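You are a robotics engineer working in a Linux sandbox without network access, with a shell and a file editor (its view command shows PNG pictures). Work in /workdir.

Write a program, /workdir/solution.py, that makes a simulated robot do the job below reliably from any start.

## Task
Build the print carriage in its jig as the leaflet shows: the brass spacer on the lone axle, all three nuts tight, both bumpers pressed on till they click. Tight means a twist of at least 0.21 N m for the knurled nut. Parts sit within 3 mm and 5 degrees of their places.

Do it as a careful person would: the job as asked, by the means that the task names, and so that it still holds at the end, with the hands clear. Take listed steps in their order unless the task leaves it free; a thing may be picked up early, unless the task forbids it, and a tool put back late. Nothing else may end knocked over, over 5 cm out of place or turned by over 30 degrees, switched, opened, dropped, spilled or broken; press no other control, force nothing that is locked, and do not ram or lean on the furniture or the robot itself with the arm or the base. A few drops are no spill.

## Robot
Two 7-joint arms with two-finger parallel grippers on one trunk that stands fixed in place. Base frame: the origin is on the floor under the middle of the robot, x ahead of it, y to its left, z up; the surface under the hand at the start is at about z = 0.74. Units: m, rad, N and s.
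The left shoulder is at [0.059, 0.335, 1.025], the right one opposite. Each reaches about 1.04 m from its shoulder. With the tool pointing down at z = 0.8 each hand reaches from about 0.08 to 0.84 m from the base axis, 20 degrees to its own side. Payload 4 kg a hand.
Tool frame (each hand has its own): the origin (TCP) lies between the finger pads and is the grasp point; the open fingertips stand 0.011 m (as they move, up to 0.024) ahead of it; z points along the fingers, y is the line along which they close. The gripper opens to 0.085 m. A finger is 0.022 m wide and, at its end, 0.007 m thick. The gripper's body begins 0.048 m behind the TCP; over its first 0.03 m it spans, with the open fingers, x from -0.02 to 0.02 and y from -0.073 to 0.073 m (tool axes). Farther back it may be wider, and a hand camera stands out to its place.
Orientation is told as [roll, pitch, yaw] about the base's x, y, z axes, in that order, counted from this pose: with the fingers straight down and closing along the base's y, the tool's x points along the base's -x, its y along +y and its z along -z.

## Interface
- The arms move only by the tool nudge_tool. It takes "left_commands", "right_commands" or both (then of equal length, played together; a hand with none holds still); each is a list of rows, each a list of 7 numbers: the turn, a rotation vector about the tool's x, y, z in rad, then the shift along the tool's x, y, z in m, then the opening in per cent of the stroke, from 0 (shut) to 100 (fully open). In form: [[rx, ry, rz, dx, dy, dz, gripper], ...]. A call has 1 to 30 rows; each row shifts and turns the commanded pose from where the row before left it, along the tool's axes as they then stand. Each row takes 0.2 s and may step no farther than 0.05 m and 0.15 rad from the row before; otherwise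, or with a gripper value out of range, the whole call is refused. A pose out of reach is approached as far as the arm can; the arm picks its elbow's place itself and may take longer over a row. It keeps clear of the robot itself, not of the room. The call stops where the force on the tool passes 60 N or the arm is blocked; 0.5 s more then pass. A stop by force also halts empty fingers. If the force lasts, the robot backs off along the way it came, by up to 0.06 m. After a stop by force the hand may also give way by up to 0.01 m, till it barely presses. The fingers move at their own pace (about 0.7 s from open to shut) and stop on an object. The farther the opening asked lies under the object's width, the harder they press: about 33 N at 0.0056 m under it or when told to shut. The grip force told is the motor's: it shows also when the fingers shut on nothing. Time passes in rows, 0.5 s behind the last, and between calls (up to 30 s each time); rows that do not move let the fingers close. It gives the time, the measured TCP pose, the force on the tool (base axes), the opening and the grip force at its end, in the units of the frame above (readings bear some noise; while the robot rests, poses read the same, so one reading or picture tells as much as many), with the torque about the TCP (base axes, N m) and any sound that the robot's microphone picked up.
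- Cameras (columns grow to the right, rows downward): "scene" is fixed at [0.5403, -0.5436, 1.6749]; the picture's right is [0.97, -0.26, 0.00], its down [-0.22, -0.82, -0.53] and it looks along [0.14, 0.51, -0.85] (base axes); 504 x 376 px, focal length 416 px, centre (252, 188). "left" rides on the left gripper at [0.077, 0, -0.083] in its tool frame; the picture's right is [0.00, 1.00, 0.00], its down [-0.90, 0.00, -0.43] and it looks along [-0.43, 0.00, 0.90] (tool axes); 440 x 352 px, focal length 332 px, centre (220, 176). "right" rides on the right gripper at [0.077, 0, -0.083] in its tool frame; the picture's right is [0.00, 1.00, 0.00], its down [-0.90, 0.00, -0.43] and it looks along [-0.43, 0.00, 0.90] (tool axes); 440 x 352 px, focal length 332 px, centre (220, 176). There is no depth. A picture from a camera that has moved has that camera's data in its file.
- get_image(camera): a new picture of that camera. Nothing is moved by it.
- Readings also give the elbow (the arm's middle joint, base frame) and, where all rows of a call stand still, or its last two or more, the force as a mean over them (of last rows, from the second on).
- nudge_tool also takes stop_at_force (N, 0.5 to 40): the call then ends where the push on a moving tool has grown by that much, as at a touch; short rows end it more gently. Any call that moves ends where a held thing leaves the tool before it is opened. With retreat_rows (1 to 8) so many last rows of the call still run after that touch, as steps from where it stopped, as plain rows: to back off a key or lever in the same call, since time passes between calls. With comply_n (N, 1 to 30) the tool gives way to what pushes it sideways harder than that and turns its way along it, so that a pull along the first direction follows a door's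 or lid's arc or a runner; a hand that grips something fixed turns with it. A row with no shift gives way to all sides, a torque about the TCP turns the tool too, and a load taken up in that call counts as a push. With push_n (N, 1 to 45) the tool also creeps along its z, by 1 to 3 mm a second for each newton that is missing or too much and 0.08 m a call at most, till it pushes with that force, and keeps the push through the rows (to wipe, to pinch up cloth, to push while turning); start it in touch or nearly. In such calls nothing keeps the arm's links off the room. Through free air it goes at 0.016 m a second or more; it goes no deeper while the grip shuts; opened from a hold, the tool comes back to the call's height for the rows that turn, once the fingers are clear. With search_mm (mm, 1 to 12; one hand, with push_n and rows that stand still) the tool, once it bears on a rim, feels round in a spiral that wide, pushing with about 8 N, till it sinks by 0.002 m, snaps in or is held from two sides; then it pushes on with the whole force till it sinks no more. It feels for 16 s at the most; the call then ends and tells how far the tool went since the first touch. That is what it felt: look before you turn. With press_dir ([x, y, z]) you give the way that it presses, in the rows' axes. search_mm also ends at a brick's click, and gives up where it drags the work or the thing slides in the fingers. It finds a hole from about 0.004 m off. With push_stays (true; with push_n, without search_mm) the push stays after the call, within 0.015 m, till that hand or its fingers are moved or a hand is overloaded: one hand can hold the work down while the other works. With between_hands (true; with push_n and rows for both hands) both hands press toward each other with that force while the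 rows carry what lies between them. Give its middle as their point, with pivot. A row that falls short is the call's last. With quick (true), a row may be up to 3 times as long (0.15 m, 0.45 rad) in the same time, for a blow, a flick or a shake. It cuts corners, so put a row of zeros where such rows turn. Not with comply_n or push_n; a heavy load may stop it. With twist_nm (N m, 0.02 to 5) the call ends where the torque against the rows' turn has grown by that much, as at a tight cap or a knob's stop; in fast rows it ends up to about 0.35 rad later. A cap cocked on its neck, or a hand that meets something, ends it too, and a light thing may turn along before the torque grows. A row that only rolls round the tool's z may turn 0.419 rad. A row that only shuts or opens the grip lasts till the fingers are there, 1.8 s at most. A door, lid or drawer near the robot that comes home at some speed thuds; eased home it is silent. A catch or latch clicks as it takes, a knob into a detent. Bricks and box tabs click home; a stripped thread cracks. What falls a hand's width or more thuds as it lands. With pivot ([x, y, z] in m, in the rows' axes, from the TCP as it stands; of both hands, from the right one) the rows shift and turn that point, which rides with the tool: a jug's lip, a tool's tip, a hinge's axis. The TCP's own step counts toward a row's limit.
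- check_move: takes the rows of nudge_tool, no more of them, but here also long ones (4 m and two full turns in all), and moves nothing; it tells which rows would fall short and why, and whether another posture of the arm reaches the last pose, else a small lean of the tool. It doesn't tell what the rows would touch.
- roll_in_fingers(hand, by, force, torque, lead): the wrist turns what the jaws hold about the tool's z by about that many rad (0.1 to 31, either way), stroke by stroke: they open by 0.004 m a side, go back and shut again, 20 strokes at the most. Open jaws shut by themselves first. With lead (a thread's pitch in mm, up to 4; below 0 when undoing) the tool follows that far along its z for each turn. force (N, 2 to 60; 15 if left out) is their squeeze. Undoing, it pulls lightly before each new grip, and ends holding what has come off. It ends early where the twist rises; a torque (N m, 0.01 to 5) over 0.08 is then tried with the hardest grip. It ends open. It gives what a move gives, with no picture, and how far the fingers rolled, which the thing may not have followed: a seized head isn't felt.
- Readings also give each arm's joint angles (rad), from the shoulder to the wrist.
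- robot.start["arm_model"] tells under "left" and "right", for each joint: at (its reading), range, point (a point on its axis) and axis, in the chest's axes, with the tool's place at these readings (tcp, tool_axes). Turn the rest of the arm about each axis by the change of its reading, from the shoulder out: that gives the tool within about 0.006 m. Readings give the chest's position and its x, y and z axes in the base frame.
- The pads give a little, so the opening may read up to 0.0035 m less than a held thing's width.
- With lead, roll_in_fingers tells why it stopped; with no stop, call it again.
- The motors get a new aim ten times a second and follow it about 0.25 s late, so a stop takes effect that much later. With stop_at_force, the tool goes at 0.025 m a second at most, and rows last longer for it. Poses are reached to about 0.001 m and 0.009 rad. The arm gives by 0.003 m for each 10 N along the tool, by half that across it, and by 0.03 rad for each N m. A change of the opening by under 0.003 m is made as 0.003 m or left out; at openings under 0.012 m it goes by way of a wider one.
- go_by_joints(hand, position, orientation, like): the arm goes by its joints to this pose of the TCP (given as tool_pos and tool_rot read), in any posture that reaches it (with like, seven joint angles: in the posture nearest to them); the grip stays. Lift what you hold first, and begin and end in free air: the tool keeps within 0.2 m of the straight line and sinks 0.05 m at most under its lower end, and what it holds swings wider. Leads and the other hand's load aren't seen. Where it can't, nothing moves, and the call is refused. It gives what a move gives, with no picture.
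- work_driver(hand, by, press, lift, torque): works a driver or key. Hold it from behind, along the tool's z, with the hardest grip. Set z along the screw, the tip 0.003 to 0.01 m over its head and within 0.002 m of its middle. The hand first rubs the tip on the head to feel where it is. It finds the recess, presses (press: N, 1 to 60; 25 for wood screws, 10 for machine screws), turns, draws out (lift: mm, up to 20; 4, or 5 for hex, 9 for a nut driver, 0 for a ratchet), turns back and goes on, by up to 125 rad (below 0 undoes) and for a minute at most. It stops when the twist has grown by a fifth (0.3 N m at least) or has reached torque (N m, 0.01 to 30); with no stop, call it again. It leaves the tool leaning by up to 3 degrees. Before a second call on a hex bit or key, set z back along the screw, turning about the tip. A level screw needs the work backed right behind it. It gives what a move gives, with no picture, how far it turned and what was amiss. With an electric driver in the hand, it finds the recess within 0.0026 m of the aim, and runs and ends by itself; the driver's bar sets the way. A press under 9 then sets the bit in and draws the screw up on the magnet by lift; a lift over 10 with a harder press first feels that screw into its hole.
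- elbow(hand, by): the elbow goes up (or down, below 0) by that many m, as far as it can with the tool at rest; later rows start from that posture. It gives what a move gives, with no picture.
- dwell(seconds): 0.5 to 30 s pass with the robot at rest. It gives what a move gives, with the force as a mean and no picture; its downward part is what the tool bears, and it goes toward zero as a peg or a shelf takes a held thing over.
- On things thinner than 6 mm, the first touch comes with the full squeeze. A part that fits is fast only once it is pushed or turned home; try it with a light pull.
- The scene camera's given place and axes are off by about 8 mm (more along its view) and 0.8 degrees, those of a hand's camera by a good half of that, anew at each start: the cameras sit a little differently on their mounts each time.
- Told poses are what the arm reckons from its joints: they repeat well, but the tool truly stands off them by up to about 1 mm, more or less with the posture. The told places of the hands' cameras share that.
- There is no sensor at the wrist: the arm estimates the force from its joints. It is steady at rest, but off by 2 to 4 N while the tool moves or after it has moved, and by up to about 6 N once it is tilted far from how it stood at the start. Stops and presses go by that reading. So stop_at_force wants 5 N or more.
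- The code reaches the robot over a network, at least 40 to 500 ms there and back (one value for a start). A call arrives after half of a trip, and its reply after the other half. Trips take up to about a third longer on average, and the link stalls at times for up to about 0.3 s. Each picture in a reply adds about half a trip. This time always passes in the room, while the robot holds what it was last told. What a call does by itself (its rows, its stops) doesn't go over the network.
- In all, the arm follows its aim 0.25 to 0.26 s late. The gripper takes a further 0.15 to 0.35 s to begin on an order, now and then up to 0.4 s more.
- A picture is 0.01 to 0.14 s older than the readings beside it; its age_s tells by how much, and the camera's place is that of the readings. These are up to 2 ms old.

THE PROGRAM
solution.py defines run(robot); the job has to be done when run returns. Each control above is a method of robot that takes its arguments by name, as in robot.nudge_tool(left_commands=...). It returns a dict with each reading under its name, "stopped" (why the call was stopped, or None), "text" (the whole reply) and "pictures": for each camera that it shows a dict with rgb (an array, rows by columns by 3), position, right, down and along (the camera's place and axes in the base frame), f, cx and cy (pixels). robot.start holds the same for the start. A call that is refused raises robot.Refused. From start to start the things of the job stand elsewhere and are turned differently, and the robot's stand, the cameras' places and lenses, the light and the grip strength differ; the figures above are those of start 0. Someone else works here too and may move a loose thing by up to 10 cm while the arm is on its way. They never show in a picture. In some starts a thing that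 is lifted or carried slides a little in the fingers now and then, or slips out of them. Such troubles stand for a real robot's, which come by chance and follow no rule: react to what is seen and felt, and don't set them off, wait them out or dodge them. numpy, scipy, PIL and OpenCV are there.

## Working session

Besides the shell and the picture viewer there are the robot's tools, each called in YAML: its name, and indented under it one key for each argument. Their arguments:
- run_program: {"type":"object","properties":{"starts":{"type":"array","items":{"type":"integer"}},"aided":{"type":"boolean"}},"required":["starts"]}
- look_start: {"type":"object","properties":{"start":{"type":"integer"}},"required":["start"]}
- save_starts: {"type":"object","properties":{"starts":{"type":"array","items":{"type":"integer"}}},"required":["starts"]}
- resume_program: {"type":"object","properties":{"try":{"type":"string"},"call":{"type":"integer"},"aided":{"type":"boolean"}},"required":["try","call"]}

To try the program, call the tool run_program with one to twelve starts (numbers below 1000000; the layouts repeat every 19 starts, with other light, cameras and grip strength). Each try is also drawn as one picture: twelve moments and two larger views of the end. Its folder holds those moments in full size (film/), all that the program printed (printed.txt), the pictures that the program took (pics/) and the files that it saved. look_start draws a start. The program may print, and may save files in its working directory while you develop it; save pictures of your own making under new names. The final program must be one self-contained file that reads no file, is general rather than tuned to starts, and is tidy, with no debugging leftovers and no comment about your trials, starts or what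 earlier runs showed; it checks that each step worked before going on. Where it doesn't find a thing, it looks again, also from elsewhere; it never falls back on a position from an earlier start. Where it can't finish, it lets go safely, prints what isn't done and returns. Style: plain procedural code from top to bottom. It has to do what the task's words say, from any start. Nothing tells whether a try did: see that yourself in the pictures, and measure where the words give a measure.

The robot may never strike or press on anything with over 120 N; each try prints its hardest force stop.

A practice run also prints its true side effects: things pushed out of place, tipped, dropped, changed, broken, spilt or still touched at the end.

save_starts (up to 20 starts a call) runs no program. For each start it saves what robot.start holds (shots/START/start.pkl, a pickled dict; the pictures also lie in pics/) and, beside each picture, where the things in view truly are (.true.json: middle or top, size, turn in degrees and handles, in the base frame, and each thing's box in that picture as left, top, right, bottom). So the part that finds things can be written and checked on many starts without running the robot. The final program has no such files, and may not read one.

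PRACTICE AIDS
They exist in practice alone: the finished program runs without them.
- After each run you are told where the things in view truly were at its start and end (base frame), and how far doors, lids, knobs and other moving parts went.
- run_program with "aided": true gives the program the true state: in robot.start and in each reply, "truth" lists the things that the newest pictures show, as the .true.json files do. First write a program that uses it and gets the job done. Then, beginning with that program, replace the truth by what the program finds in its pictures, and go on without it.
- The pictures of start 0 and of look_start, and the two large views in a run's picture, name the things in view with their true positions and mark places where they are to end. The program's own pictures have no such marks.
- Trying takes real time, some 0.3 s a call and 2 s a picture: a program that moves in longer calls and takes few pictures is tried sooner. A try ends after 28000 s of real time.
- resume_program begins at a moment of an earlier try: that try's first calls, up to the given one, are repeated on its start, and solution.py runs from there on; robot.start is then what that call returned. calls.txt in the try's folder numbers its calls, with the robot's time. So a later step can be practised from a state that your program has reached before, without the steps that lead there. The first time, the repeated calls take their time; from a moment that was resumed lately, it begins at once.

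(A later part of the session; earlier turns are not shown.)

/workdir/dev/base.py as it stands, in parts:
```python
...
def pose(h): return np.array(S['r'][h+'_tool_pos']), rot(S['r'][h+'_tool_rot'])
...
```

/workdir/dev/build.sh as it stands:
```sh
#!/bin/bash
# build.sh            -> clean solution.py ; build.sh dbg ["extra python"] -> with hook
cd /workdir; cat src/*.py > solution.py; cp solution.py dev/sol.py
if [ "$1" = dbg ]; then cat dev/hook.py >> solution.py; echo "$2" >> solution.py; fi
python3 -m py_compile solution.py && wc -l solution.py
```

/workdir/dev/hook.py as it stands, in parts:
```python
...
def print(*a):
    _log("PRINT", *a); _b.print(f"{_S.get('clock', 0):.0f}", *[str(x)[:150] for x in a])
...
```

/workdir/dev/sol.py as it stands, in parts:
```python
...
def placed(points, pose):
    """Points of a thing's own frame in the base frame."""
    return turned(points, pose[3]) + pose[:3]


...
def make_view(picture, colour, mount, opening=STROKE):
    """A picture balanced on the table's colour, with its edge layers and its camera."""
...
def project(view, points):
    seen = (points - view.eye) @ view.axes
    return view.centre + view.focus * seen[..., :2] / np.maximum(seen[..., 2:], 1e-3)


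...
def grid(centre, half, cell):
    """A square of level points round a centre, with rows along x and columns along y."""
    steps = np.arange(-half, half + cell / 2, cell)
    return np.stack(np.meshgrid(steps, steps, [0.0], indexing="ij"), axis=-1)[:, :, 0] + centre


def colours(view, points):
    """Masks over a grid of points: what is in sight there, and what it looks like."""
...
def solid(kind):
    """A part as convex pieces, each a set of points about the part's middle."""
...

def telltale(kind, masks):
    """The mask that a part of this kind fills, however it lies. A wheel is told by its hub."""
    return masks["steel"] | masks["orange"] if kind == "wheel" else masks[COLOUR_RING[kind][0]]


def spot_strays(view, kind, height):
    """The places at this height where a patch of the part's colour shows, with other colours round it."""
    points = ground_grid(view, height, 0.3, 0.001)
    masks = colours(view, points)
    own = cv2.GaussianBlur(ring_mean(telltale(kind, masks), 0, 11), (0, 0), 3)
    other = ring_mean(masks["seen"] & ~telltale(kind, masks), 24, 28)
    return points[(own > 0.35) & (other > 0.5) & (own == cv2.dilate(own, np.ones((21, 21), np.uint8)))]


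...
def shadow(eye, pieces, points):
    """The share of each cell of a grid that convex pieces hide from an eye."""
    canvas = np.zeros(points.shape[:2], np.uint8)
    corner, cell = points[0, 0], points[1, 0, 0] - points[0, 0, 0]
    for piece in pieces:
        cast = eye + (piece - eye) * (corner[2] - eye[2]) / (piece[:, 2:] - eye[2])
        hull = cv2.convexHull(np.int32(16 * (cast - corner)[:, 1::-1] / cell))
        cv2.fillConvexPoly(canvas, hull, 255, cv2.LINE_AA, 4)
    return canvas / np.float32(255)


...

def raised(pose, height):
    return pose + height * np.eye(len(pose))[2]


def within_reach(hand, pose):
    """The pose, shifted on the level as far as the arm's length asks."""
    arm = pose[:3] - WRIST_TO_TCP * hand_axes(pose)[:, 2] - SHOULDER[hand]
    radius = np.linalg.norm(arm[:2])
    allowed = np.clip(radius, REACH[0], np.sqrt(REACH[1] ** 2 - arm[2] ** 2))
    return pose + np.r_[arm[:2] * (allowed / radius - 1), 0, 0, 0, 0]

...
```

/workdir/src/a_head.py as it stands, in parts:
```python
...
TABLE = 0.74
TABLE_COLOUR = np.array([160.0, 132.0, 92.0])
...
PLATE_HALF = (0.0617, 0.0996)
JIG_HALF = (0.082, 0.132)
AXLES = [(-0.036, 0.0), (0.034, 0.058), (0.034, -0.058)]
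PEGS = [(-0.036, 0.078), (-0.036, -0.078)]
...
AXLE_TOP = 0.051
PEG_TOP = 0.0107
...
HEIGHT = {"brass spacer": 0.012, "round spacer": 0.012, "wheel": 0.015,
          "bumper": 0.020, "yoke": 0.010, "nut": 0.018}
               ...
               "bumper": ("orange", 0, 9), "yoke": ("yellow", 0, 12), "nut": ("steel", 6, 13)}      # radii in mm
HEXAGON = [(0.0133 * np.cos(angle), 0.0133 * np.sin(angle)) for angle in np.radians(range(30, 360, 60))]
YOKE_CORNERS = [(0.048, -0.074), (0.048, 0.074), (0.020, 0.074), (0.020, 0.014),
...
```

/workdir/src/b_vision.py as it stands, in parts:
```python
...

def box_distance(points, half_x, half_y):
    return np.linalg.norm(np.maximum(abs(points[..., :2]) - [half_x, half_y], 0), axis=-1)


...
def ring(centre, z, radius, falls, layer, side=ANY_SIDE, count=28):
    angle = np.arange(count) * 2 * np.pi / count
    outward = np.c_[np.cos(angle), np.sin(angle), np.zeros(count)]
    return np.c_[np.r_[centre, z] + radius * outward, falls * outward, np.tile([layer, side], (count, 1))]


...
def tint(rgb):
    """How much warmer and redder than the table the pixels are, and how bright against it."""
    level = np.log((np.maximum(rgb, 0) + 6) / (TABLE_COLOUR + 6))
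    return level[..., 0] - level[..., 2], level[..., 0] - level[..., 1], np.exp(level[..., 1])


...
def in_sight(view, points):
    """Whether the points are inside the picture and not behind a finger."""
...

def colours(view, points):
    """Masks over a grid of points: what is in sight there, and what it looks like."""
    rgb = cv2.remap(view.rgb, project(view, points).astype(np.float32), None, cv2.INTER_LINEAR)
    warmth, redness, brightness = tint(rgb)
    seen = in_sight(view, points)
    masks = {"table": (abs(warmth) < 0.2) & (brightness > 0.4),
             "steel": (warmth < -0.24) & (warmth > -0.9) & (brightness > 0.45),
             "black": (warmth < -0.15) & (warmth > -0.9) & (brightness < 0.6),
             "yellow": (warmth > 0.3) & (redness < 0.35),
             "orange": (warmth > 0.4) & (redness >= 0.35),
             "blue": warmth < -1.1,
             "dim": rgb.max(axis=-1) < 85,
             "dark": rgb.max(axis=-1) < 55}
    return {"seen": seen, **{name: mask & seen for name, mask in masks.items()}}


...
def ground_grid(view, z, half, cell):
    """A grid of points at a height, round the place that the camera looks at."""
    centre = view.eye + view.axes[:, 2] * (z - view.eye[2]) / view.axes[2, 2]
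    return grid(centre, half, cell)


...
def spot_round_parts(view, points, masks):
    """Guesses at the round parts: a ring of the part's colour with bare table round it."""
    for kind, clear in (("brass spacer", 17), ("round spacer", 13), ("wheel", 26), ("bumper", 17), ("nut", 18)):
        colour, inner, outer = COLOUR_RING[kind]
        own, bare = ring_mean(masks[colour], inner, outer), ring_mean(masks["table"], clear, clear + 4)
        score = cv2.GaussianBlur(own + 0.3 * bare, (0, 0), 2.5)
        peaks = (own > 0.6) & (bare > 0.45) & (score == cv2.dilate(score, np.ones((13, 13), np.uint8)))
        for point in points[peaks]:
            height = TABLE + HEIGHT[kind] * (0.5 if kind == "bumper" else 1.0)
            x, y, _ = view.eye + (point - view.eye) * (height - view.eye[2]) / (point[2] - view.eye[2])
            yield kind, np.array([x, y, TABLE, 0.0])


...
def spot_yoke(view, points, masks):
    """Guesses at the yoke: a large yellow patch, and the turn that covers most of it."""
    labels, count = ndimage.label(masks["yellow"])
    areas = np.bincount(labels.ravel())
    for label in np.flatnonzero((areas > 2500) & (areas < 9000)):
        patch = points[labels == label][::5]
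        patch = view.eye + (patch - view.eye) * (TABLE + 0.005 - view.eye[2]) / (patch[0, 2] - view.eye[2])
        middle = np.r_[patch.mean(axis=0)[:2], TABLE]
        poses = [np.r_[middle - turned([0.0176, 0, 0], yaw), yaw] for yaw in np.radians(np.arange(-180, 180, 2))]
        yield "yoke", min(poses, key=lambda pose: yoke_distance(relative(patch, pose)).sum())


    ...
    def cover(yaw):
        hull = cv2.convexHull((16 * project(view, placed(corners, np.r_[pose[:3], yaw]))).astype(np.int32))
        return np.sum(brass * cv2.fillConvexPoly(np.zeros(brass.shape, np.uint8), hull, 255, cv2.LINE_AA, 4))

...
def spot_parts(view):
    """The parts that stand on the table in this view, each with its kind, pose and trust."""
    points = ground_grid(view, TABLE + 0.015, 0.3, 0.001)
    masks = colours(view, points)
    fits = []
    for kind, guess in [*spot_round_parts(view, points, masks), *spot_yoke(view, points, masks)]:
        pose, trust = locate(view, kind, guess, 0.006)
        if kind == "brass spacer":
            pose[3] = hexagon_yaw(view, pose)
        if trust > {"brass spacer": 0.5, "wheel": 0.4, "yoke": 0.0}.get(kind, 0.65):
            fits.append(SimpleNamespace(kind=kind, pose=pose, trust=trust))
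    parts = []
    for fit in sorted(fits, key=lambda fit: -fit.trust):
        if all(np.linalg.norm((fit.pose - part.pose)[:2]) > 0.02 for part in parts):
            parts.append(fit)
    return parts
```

```bash
cd /workdir && sed -i 's/"dark": rgb.max(axis=-1) < 55}/"dark": brightness < 0.28}/' src/b_vision.py && dev/build.sh && python3 dev/t_fall.py runs/014_start{2,14}/data.pkl | cut -c1-100; grep -h CONFIRM runs/01[1234]_start*/log.txt | python3 -c "
import sys,re,collections
d=collections.defaultdict(list)
for l in sys.stdin:
    m=re.search(r'kind=([a-z ]+) pose.*trust=([\d.]+)',l); d[m[1]].append(float(m[2]))
for k,v in d.items(): print(k,len(v),sorted(round(x,2) for x in v)[:10])
"; cat dev/t_v3.py | head -30
```

```text
1131 solution.py
nut2           n2 g[-2. -0.] err[-1.2 -0.5 -2.6] tilt 175/180 dir 57/124.0 trust 0.57 1.6s ['-', '-'
bumper1        n2 g[-2.  0.] err[-1.4  0.2 -0.6] tilt 88/90 dir -86/-174.0 trust 0.92 1.4s ['-', '-'
bumper2        n2 g[-1. -0.] err[-1.  -0.6 -1.8] tilt 177/180 dir -145/135.0 trust 0.97 1.4s ['bum0.
round spacer1  n4 g[ 1. -0.] err[ 0.7  0.8 -1. ] tilt 84/90 dir 101/7.0 trust 0.59 1.4s ['-', '-', '
brass spacer1  n1 g[-0. -0.] err[-0.1 -0.3 -1.4] tilt 89/90 dir 85/175.0 trust 0.82 1.4s ['-', '-', 
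nut1           n6 g[ 2. -2.] err[ 0.9 -0.8 -1. ] tilt 86/90 dir -75/17.0 trust 0.55 1.5s ['-', '-', 
bumper1        n1 g[-1. -0.] err[-0.2  0.4 -0.3] tilt 84/90 dir 97/-175.0 trust 0.84 1.5s ['-', '-',
bumper2        n1 g[ 1. -0.] err[ 0.4 -0.  -1.2] tilt 177/180 dir 145/94.0 trust 0.96 1.5s ['bum0.96
round spacer1  n10 g[-1.  0.] err[-0.8  1.  -1.4] tilt 83/90 dir 90/-4.0 trust 0.58 1.3s ['-', '-', 
brass spacer1  n1 g[-1. -1.] err[-0.3  0.4 -1.5] tilt 92/90 dir -83/-174.0 trust 0.87 1.3s ['-', '-'
brass spacer 19 [0.63, 0.7, 0.73, 0.73, 0.74, 0.77, 0.77, 0.79, 0.79, 0.82]
round spacer 41 [0.8, 0.81, 0.82, 0.82, 0.83, 0.83, 0.84, 0.85, 0.85, 0.85]
wheel 60 [0.87, 0.87, 0.87, 0.88, 0.88, 0.88, 0.88, 0.88, 0.89, 0.89]
bumper 41 [1.0, 1.0, 1.0, 1.0, 1.0, 1.0, 1.0, 1.0, 1.0, 1.0]
yoke 23 [0.85, 0.88, 0.89, 0.93, 0.93, 0.95, 0.95, 0.96, 0.96, 0.96]
nut 31 [1.0, 1.0, 1.0, 1.0, 1.0, 1.0, 1.0, 1.0, 1.0, 1.0]
# per edge group: radial residual (mm) in close views, after the fit
import sys,pickle,time; sys.path.insert(0,'dev')
from vis import *
np.set_printoptions(suppress=True,linewidth=200)
NAME={'round wheel spacer':'round spacer','hex wheel spacer':'brass spacer','guide wheel':'wheel','knurled nut':'nut','end bumper':'bumper','wheel yoke':'yoke'}
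M=pickle.load(open('dev/mounts.pkl','rb')); G={}; E={}
def groups(v,k,pose,G):
    ed=facing(v,outline(k),pose); key=np.c_[np.hypot(*ed[:,:2].T).round(4)*(k not in('yoke','brass spacer')),ed[:,2].round(4),ed[:,6:],(np.hypot(*ed[:,:2].T)<.007)*(k=='brass spacer')]
    for u in np.unique(key,axis=0):
        e=ed[(key==u).all(1)]; m=measure_edges(v,e,pose,.002)
        if len(m[0])<3: G.setdefault((k,tuple(u.tolist())),[]).append((np.nan,0)); continue
        e2=np.array([e[np.argmin(abs(e[:,:3]-p).sum(1))] for p in m[0]])
        r0=misfit(v,m,pose); r1=misfit(v,(m[0]+.001*e2[:,3:6],m[1],m[2]),pose)
        G.setdefault((k,tuple(u.tolist())),[]).append((np.median(-r0/(r1-r0)),np.sum(abs(r0)<1)/len(e)))
def report(G):
    for k in sorted(G): a=np.array(G[k]); print(k,len(a),'along fall mm',np.nanpercentile(a[:,0],[10,50,90]).round(2),'share',np.percentile(a[:,1],[10,50]).round(2))
if __name__=='__main__':
  for s in (9,12,5,8):
    D=pickle.load(open(f'runs/008_start{s}/log.pkl','rb')); T=[(NAME[t['name']],np.array(t['centre']),np.radians(t['yaw'])) for t in D['truth'] if t['name'] in NAME]
    for l in D['log']:
        if l['tag'] not in NAME: continue
        v=make_view(l['pic'],M[s,l['hand']][1],M[s,l['hand']][0])
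        for f in spot_parts(v):
            d=[np.hypot(*(c[:2]-f.pose[:2])) for _,c,_ in T]; j=int(np.argmin(d))
            if np.hypot(*(f.pose[:2]-v.tcp[:2]))>.06: continue
            if T[j][0]!=f.kind: print('wrong',s,f.kind,T[j][0]); continue
            groups(v,f.kind,f.pose,G); E.setdefault(f.kind,[]).append([*(relative(f.pose[:3],np.r_[T[j][1],0])[:2]*1000),f.trust])
            if f.kind in('yoke','brass spacer'): print(f.kind,np.degrees(wrapped(f.pose[3]-T[j][2]-np.pi/2,2*np.pi if f.kind=='yoke' else np.pi/3)).round(1),round(f.trust,2))
  report(G)
  for k,e in E.items(): print(k,len(e),np.mean(e,0).round(2),np.std(e,0).round(2),np.min(e,0).round(2))
```

View /tmp/m.png

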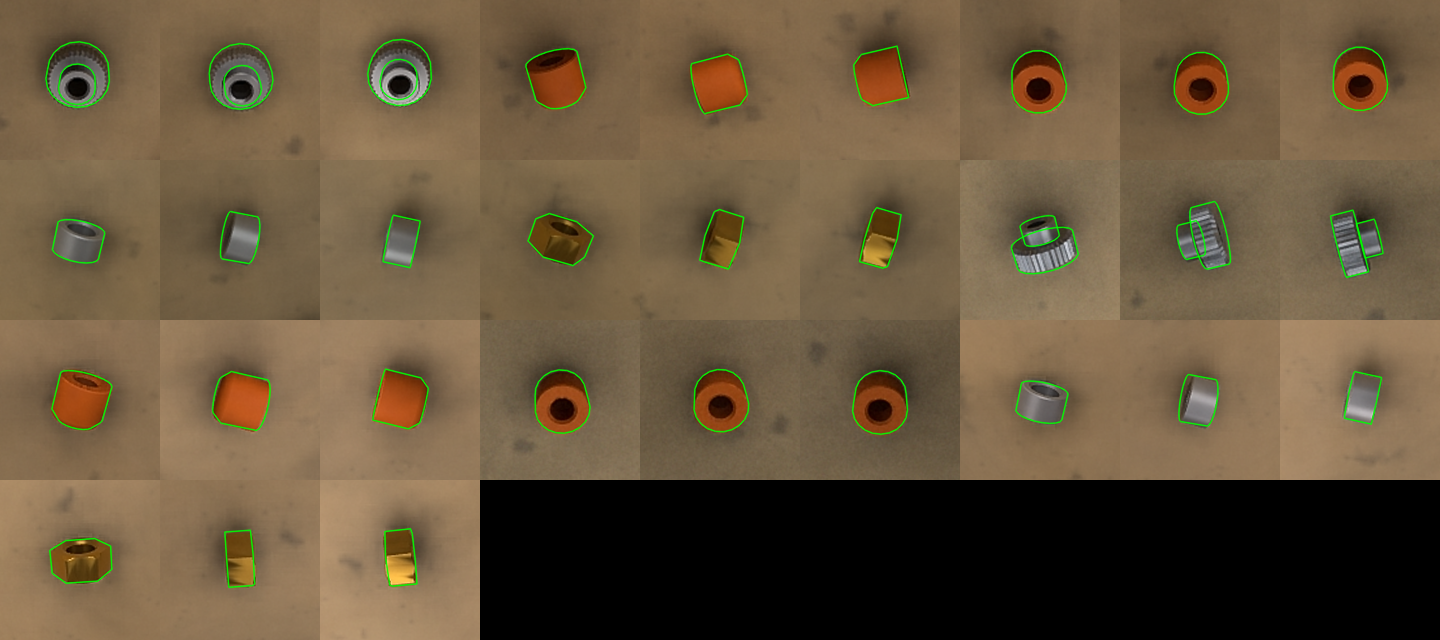

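```bash
cd /workdir
cat > /tmp/t.py <<'E'
import sys,pickle,json,glob; sys.path.insert(0,'dev')
from sol import *
ims=[]
for run in ('013_start1','013_start11'):
    S=pickle.load(open(f'runs/{run}/state_brass_spacer.pkl','rb'))
    fs=sorted(glob.glob(f'runs/{run}/pics/*_left.png'))[6:10]
    for f in (fs[0],fs[3]):
        j=json.load(open(f[:-3]+'json')); j['rgb']=cv2.imread(f)[...,::-1].copy()
        v=make_view(j,S['colour']['left'],S['mount']['left'])
        P=placed(grid([0,0,0.003],0.15,0.0005),S['plate']['left'])[110:490]
        im=cv2.remap(v.rgb,project(v,P).astype(np.float32),None,cv2.INTER_LINEAR).clip(0,255).astype(np.uint8)[...,::-1].copy()
        m=colours(v,P)['steel']; im[m&~ndimage.binary_erosion(m)]=(0,255,0)
        for k in range(-140,141,20): cv2.putText(im,str(k),(300+2*k-8,10),0,.3,(255,255,255)); im[12:18,300+2*k]=255
        for k in range(-80,81,20): cv2.putText(im,str(k),(8,190+2*k+3),0,.3,(255,255,255)); im[190+2*k,:6]=255
        ims.append(im)
cv2.imwrite('/tmp/m.png',np.vstack([np.hstack(ims[:2]),np.hstack(ims[2:])]))
E
python3 /tmp/t.py
```

```text
(no output)
```

View /tmp/m.png

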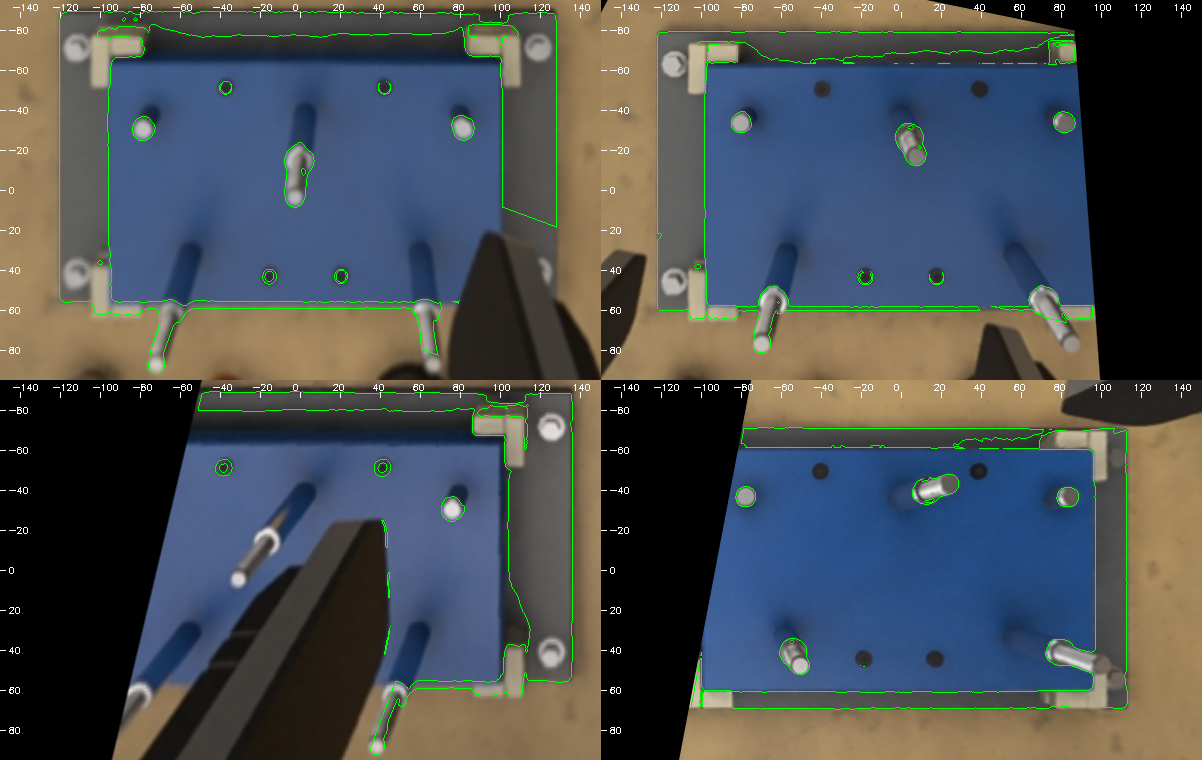

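```bash
cd /workdir
python3 - <<'E'
def sub(p, old, new, n=1):
    s=open(p).read(); assert s.count(old)>=1,(p,old); open(p,'w').write(s.replace(old,new) if n==0 else s.replace(old,new,n))
V='src/b_vision.py'
sub(V,'''def colours(view, points):
    """Masks over a grid of points: what is in sight there, and what it looks like."""
    rgb = cv2.remap(view.rgb, project(view, points).astype(np.float32), None, cv2.INTER_LINEAR)
    warmth, redness, brightness = tint(rgb)
    seen = in_sight(view, points)
    masks = {"table": (abs(warmth) < 0.2) & (brightness > 0.4),
             "steel": (warmth < -0.24) & (warmth > -0.9) & (brightness > 0.45),
             "black": (warmth < -0.15) & (warmth > -0.9) & (brightness < 0.6),
             "yellow": (warmth > 0.3) & (redness < 0.35),
             "orange": (warmth > 0.4) & (redness >= 0.35),
             "blue": warmth < -1.1,
             "dim": rgb.max(axis=-1) < 85,
             "dark": brightness < 0.28}
    return {"seen": seen, **{name: mask & seen for name, mask in masks.items()}}
''','''def colour_masks(rgb):
    warmth, redness, brightness = tint(rgb)
    return {"table": (abs(warmth) < 0.2) & (brightness > 0.4),
            "steel": (warmth < -0.24) & (warmth > -0.9) & (brightness > 0.45),
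            "black": (warmth < -0.15) & (warmth > -0.9) & (brightness < 0.6),
            "yellow": (warmth > 0.3) & (redness < 0.35),
            "orange": (warmth > 0.4) & (redness >= 0.35),
            "blue": warmth < -1.1,
            "dim": rgb.max(axis=-1) < 85,
            "dark": brightness < 0.28}


def colours(view, points):
    """Masks over a grid of points: what is in sight there, and what it looks like."""
    rgb = cv2.remap(view.rgb, project(view, points).astype(np.float32), None, cv2.INTER_LINEAR)
    seen = in_sight(view, points)
    return {"seen": seen, **{name: mask & seen for name, mask in colour_masks(rgb).items()}}


def colour_share(view, pose, z, radius, colour):
    """How much of a circle round a thing's axis has this colour."""
    return colours(view, placed(ring((0, 0), z, radius, 0, 0)[None, :, :3], pose))[colour].mean()
''')
sub(V,'''        if trust > {"brass spacer": 0.5, "wheel": 0.4, "yoke": 0.0}.get(kind, 0.65):
''','''        upside_down = kind == "bumper" and colour_share(view, pose, HEIGHT[kind], 0.002, "dark") > 0.3
        if trust > LEAST_TRUST[kind] and not upside_down:
''')
sub('src/a_head.py','''HEXAGON =''','''LEAST_TRUST = {"brass spacer": 0.5, "round spacer": 0.65, "wheel": 0.4, "bumper": 0.85, "yoke": 0.0, "nut": 0.85}
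HEXAGON =''')
F='src/bb_fallen.py'
sub(F,'''def telltale(''','''def block(low, high):
    return np.array([(x, y, z) for x in (low[0], high[0]) for y in (low[1], high[1]) for z in (low[2], high[2])])


def post(centre, radius, top):
    return np.vstack([ring(centre, z, radius, 0, 0)[:, :3] for z in (0, top)])


def filled(shape, pieces):
    """The share of each pixel that convex pieces cover. A piece is a set of points, as column and row."""
    canvas = np.zeros(shape[:2], np.uint8)
    for piece in pieces:
        cv2.fillConvexPoly(canvas, cv2.convexHull(np.int32(16 * piece)), 255, cv2.LINE_AA, 4)
    return canvas / np.float32(255)


def telltale(''')
sub(F,'''def spot_strays(''','''def blanked(view, kind, jig, parts):
    """The view with the jig and the known parts painted out, wherever they look like a part of this kind."""
    def covered(pieces, pose):
        pixels = [project(view, placed(piece, pose)) for piece in pieces]
        return filled(view.rgb.shape, [piece for piece in pixels if abs(piece).max() < 5000]) > 0

    masks, green = colour_masks(view.rgb), view.rgb[..., 1]
    known = np.zeros(green.shape, bool)
    if kind in ("round spacer", "wheel", "nut"):
        clamps = [block((0.044, 0.08, -0.016), (0.076, 0.132, 0.004)) * [x, y, 1] for x in (-1, 1) for y in (-1, 1)]
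        known = covered([*clamps, *[post(axle, 0.0075, 0.03) for axle in AXLES], *[post(peg, 0.006, PEG_TOP) for peg in PEGS],
                         *[post(axle, 0.005, AXLE_TOP) for axle in AXLES]], jig)
        base, plate = np.r_[JIG_HALF, 0] + 0.002, np.r_[PLATE_HALF, 0]
        rim = covered([block(-base, base) * [1, 1, 3] - [0, 0, 0.019]], jig) & ~covered([block(-plate, plate)], jig)
        known |= rim & (green < 1.25 * np.percentile(np.r_[green[rim & masks["steel"]], 80], 70))
    for part in parts:
        if part.kind != "yoke" or kind == "brass spacer":
            known |= covered([1.1 * piece for piece in solid(part.kind)], raised(part.pose, HEIGHT[part.kind] / 2))
    alike = telltale(kind, masks) | masks["black"]
    return SimpleNamespace(**{**vars(view), "rgb": np.where((known & alike)[..., None], np.float32(TABLE_COLOUR / 2), view.rgb)})


def spot_strays(''')
sub(F,'''    canvas = np.zeros(points.shape[:2], np.uint8)
    corner, cell = points[0, 0], points[1, 0, 0] - points[0, 0, 0]
    for piece in pieces:
        cast = eye + (piece - eye) * (corner[2] - eye[2]) / (piece[:, 2:] - eye[2])
        hull = cv2.convexHull(np.int32(16 * (cast - corner)[:, 1::-1] / cell))
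        cv2.fillConvexPoly(canvas, hull, 255, cv2.LINE_AA, 4)
    return canvas / np.float32(255)
''','''    corner, cell = points[0, 0], points[1, 0, 0] - points[0, 0, 0]
    return filled(points.shape, [(at_height(eye, piece, corner[2]) - corner)[:, 1::-1] / cell for piece in pieces])
''')
sub(V,'''def box_distance(''','''def raised(pose, height):
    return pose + height * np.eye(len(pose))[2]


def at_height(eye, points, z):
    """Where the rays from an eye through the points pass a height."""
    return eye + (points - eye) * (z - eye[2]) / (points[..., 2:] - eye[2])


def box_distance(''')
sub('src/c_motion.py','''def raised(pose, height):
    return pose + height * np.eye(len(pose))[2]


''','')
sub(V,'''            height = TABLE + HEIGHT[kind] * (0.5 if kind == "bumper" else 1.0)
            x, y, _ = view.eye + (point - view.eye) * (height - view.eye[2]) / (point[2] - view.eye[2])
''','''            x, y, _ = at_height(view.eye, point, TABLE + HEIGHT[kind] * (0.5 if kind == "bumper" else 1.0))
''')
sub(V,'''        patch = points[labels == label][::5]
        patch = view.eye + (patch - view.eye) * (TABLE + 0.005 - view.eye[2]) / (patch[0, 2] - view.eye[2])
''','''        patch = at_height(view.eye, points[labels == label][::5], TABLE + 0.005)
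''')
sub(V,'''    centre = view.eye + view.axes[:, 2] * (z - view.eye[2]) / view.axes[2, 2]
    return grid(centre, half, cell)
''','''    return grid(at_height(view.eye, view.eye + view.axes[:, 2], z), half, cell)
''')
E
dev/build.sh; cat > dev/t_trust.py <<'E'
# trust of standing parts in all survey/other views, by kind, against the known list
import sys,pickle,json,glob; sys.path.insert(0,'dev')
from sol import *
import sol
from multiprocessing import Pool
for k in LEAST_TRUST: LEAST_TRUST[k]=0
def job(run):
    S=pickle.load(open(f'{run}/state_brass_spacer.pkl','rb')); out=[]
    for f in sorted(glob.glob(f'{run}/pics/*_[lr]*.png'))[:22]:
        n=int(f.split('/')[-1][:3]); hand='left' if 'left' in f else 'right'
        if n==0 or n>56: continue
        j=json.load(open(f[:-3]+'json')); j['rgb']=cv2.imread(f)[...,::-1].copy()
        for p in spot_parts(make_view(j,S['colour'][hand],S['mount'][hand])):
            m=[i for i,q in enumerate(S['parts']) if q.kind==p.kind and np.linalg.norm((q.pose-p.pose)[:2])<.01]
            out.append((run,m[0] if m else -1,p.kind,p.trust))
    return out
if __name__=='__main__':
    R=sum(Pool(2).map(job,sorted(glob.glob('runs/01[123]_start*'))),[])
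    for k in LEAST_TRUST:
        good=[r for r in R if r[2]==k and r[1]>=0]; best={}
        for r in good: best[r[:2]]=max(best.get(r[:2],0),r[3])
        print(k,len(good),'pct',np.percentile([r[3] for r in good],[2,10,25,50]).round(2),'best per part',np.sort(list(best.values()))[:4].round(2),'false',np.sort([r[3] for r in R if r[2]==k and r[1]<0])[::-1][:5].round(2))
E
time python3 dev/t_trust.py
```

```text
1176 solution.py
brass spacer 63 pct [0.54 0.64 0.72 0.84] best per part [0.79 0.81 0.84 0.86] false [0.5  0.49 0.47 0.44 0.43]
round spacer 158 pct [0.72 0.82 0.88 0.94] best per part [0.91 0.94 0.95 0.98] false [0.68 0.61 0.6  0.6  0.55]
wheel 183 pct [0.48 0.58 0.75 0.89] best per part [0.68 0.8  0.83 0.84] false [0.19]
bumper 166 pct [0.46 0.89 1.   1.  ] best per part [1. 1. 1. 1.] false [0.31 0.29 0.23 0.19 0.17]
yoke 42 pct [0.21 0.77 0.88 0.97] best per part [0.77 0.89 0.94 0.97] false [0.31 0.26 0.25 0.21 0.19]
nut 213 pct [0.85 0.92 1.   1.  ] best per part [0.85 0.94 0.96 0.98] false [0.62 0.57 0.56 0.55 0.54]
real	0m49.618s
user	1m29.680s
sys	0m4.702s
```

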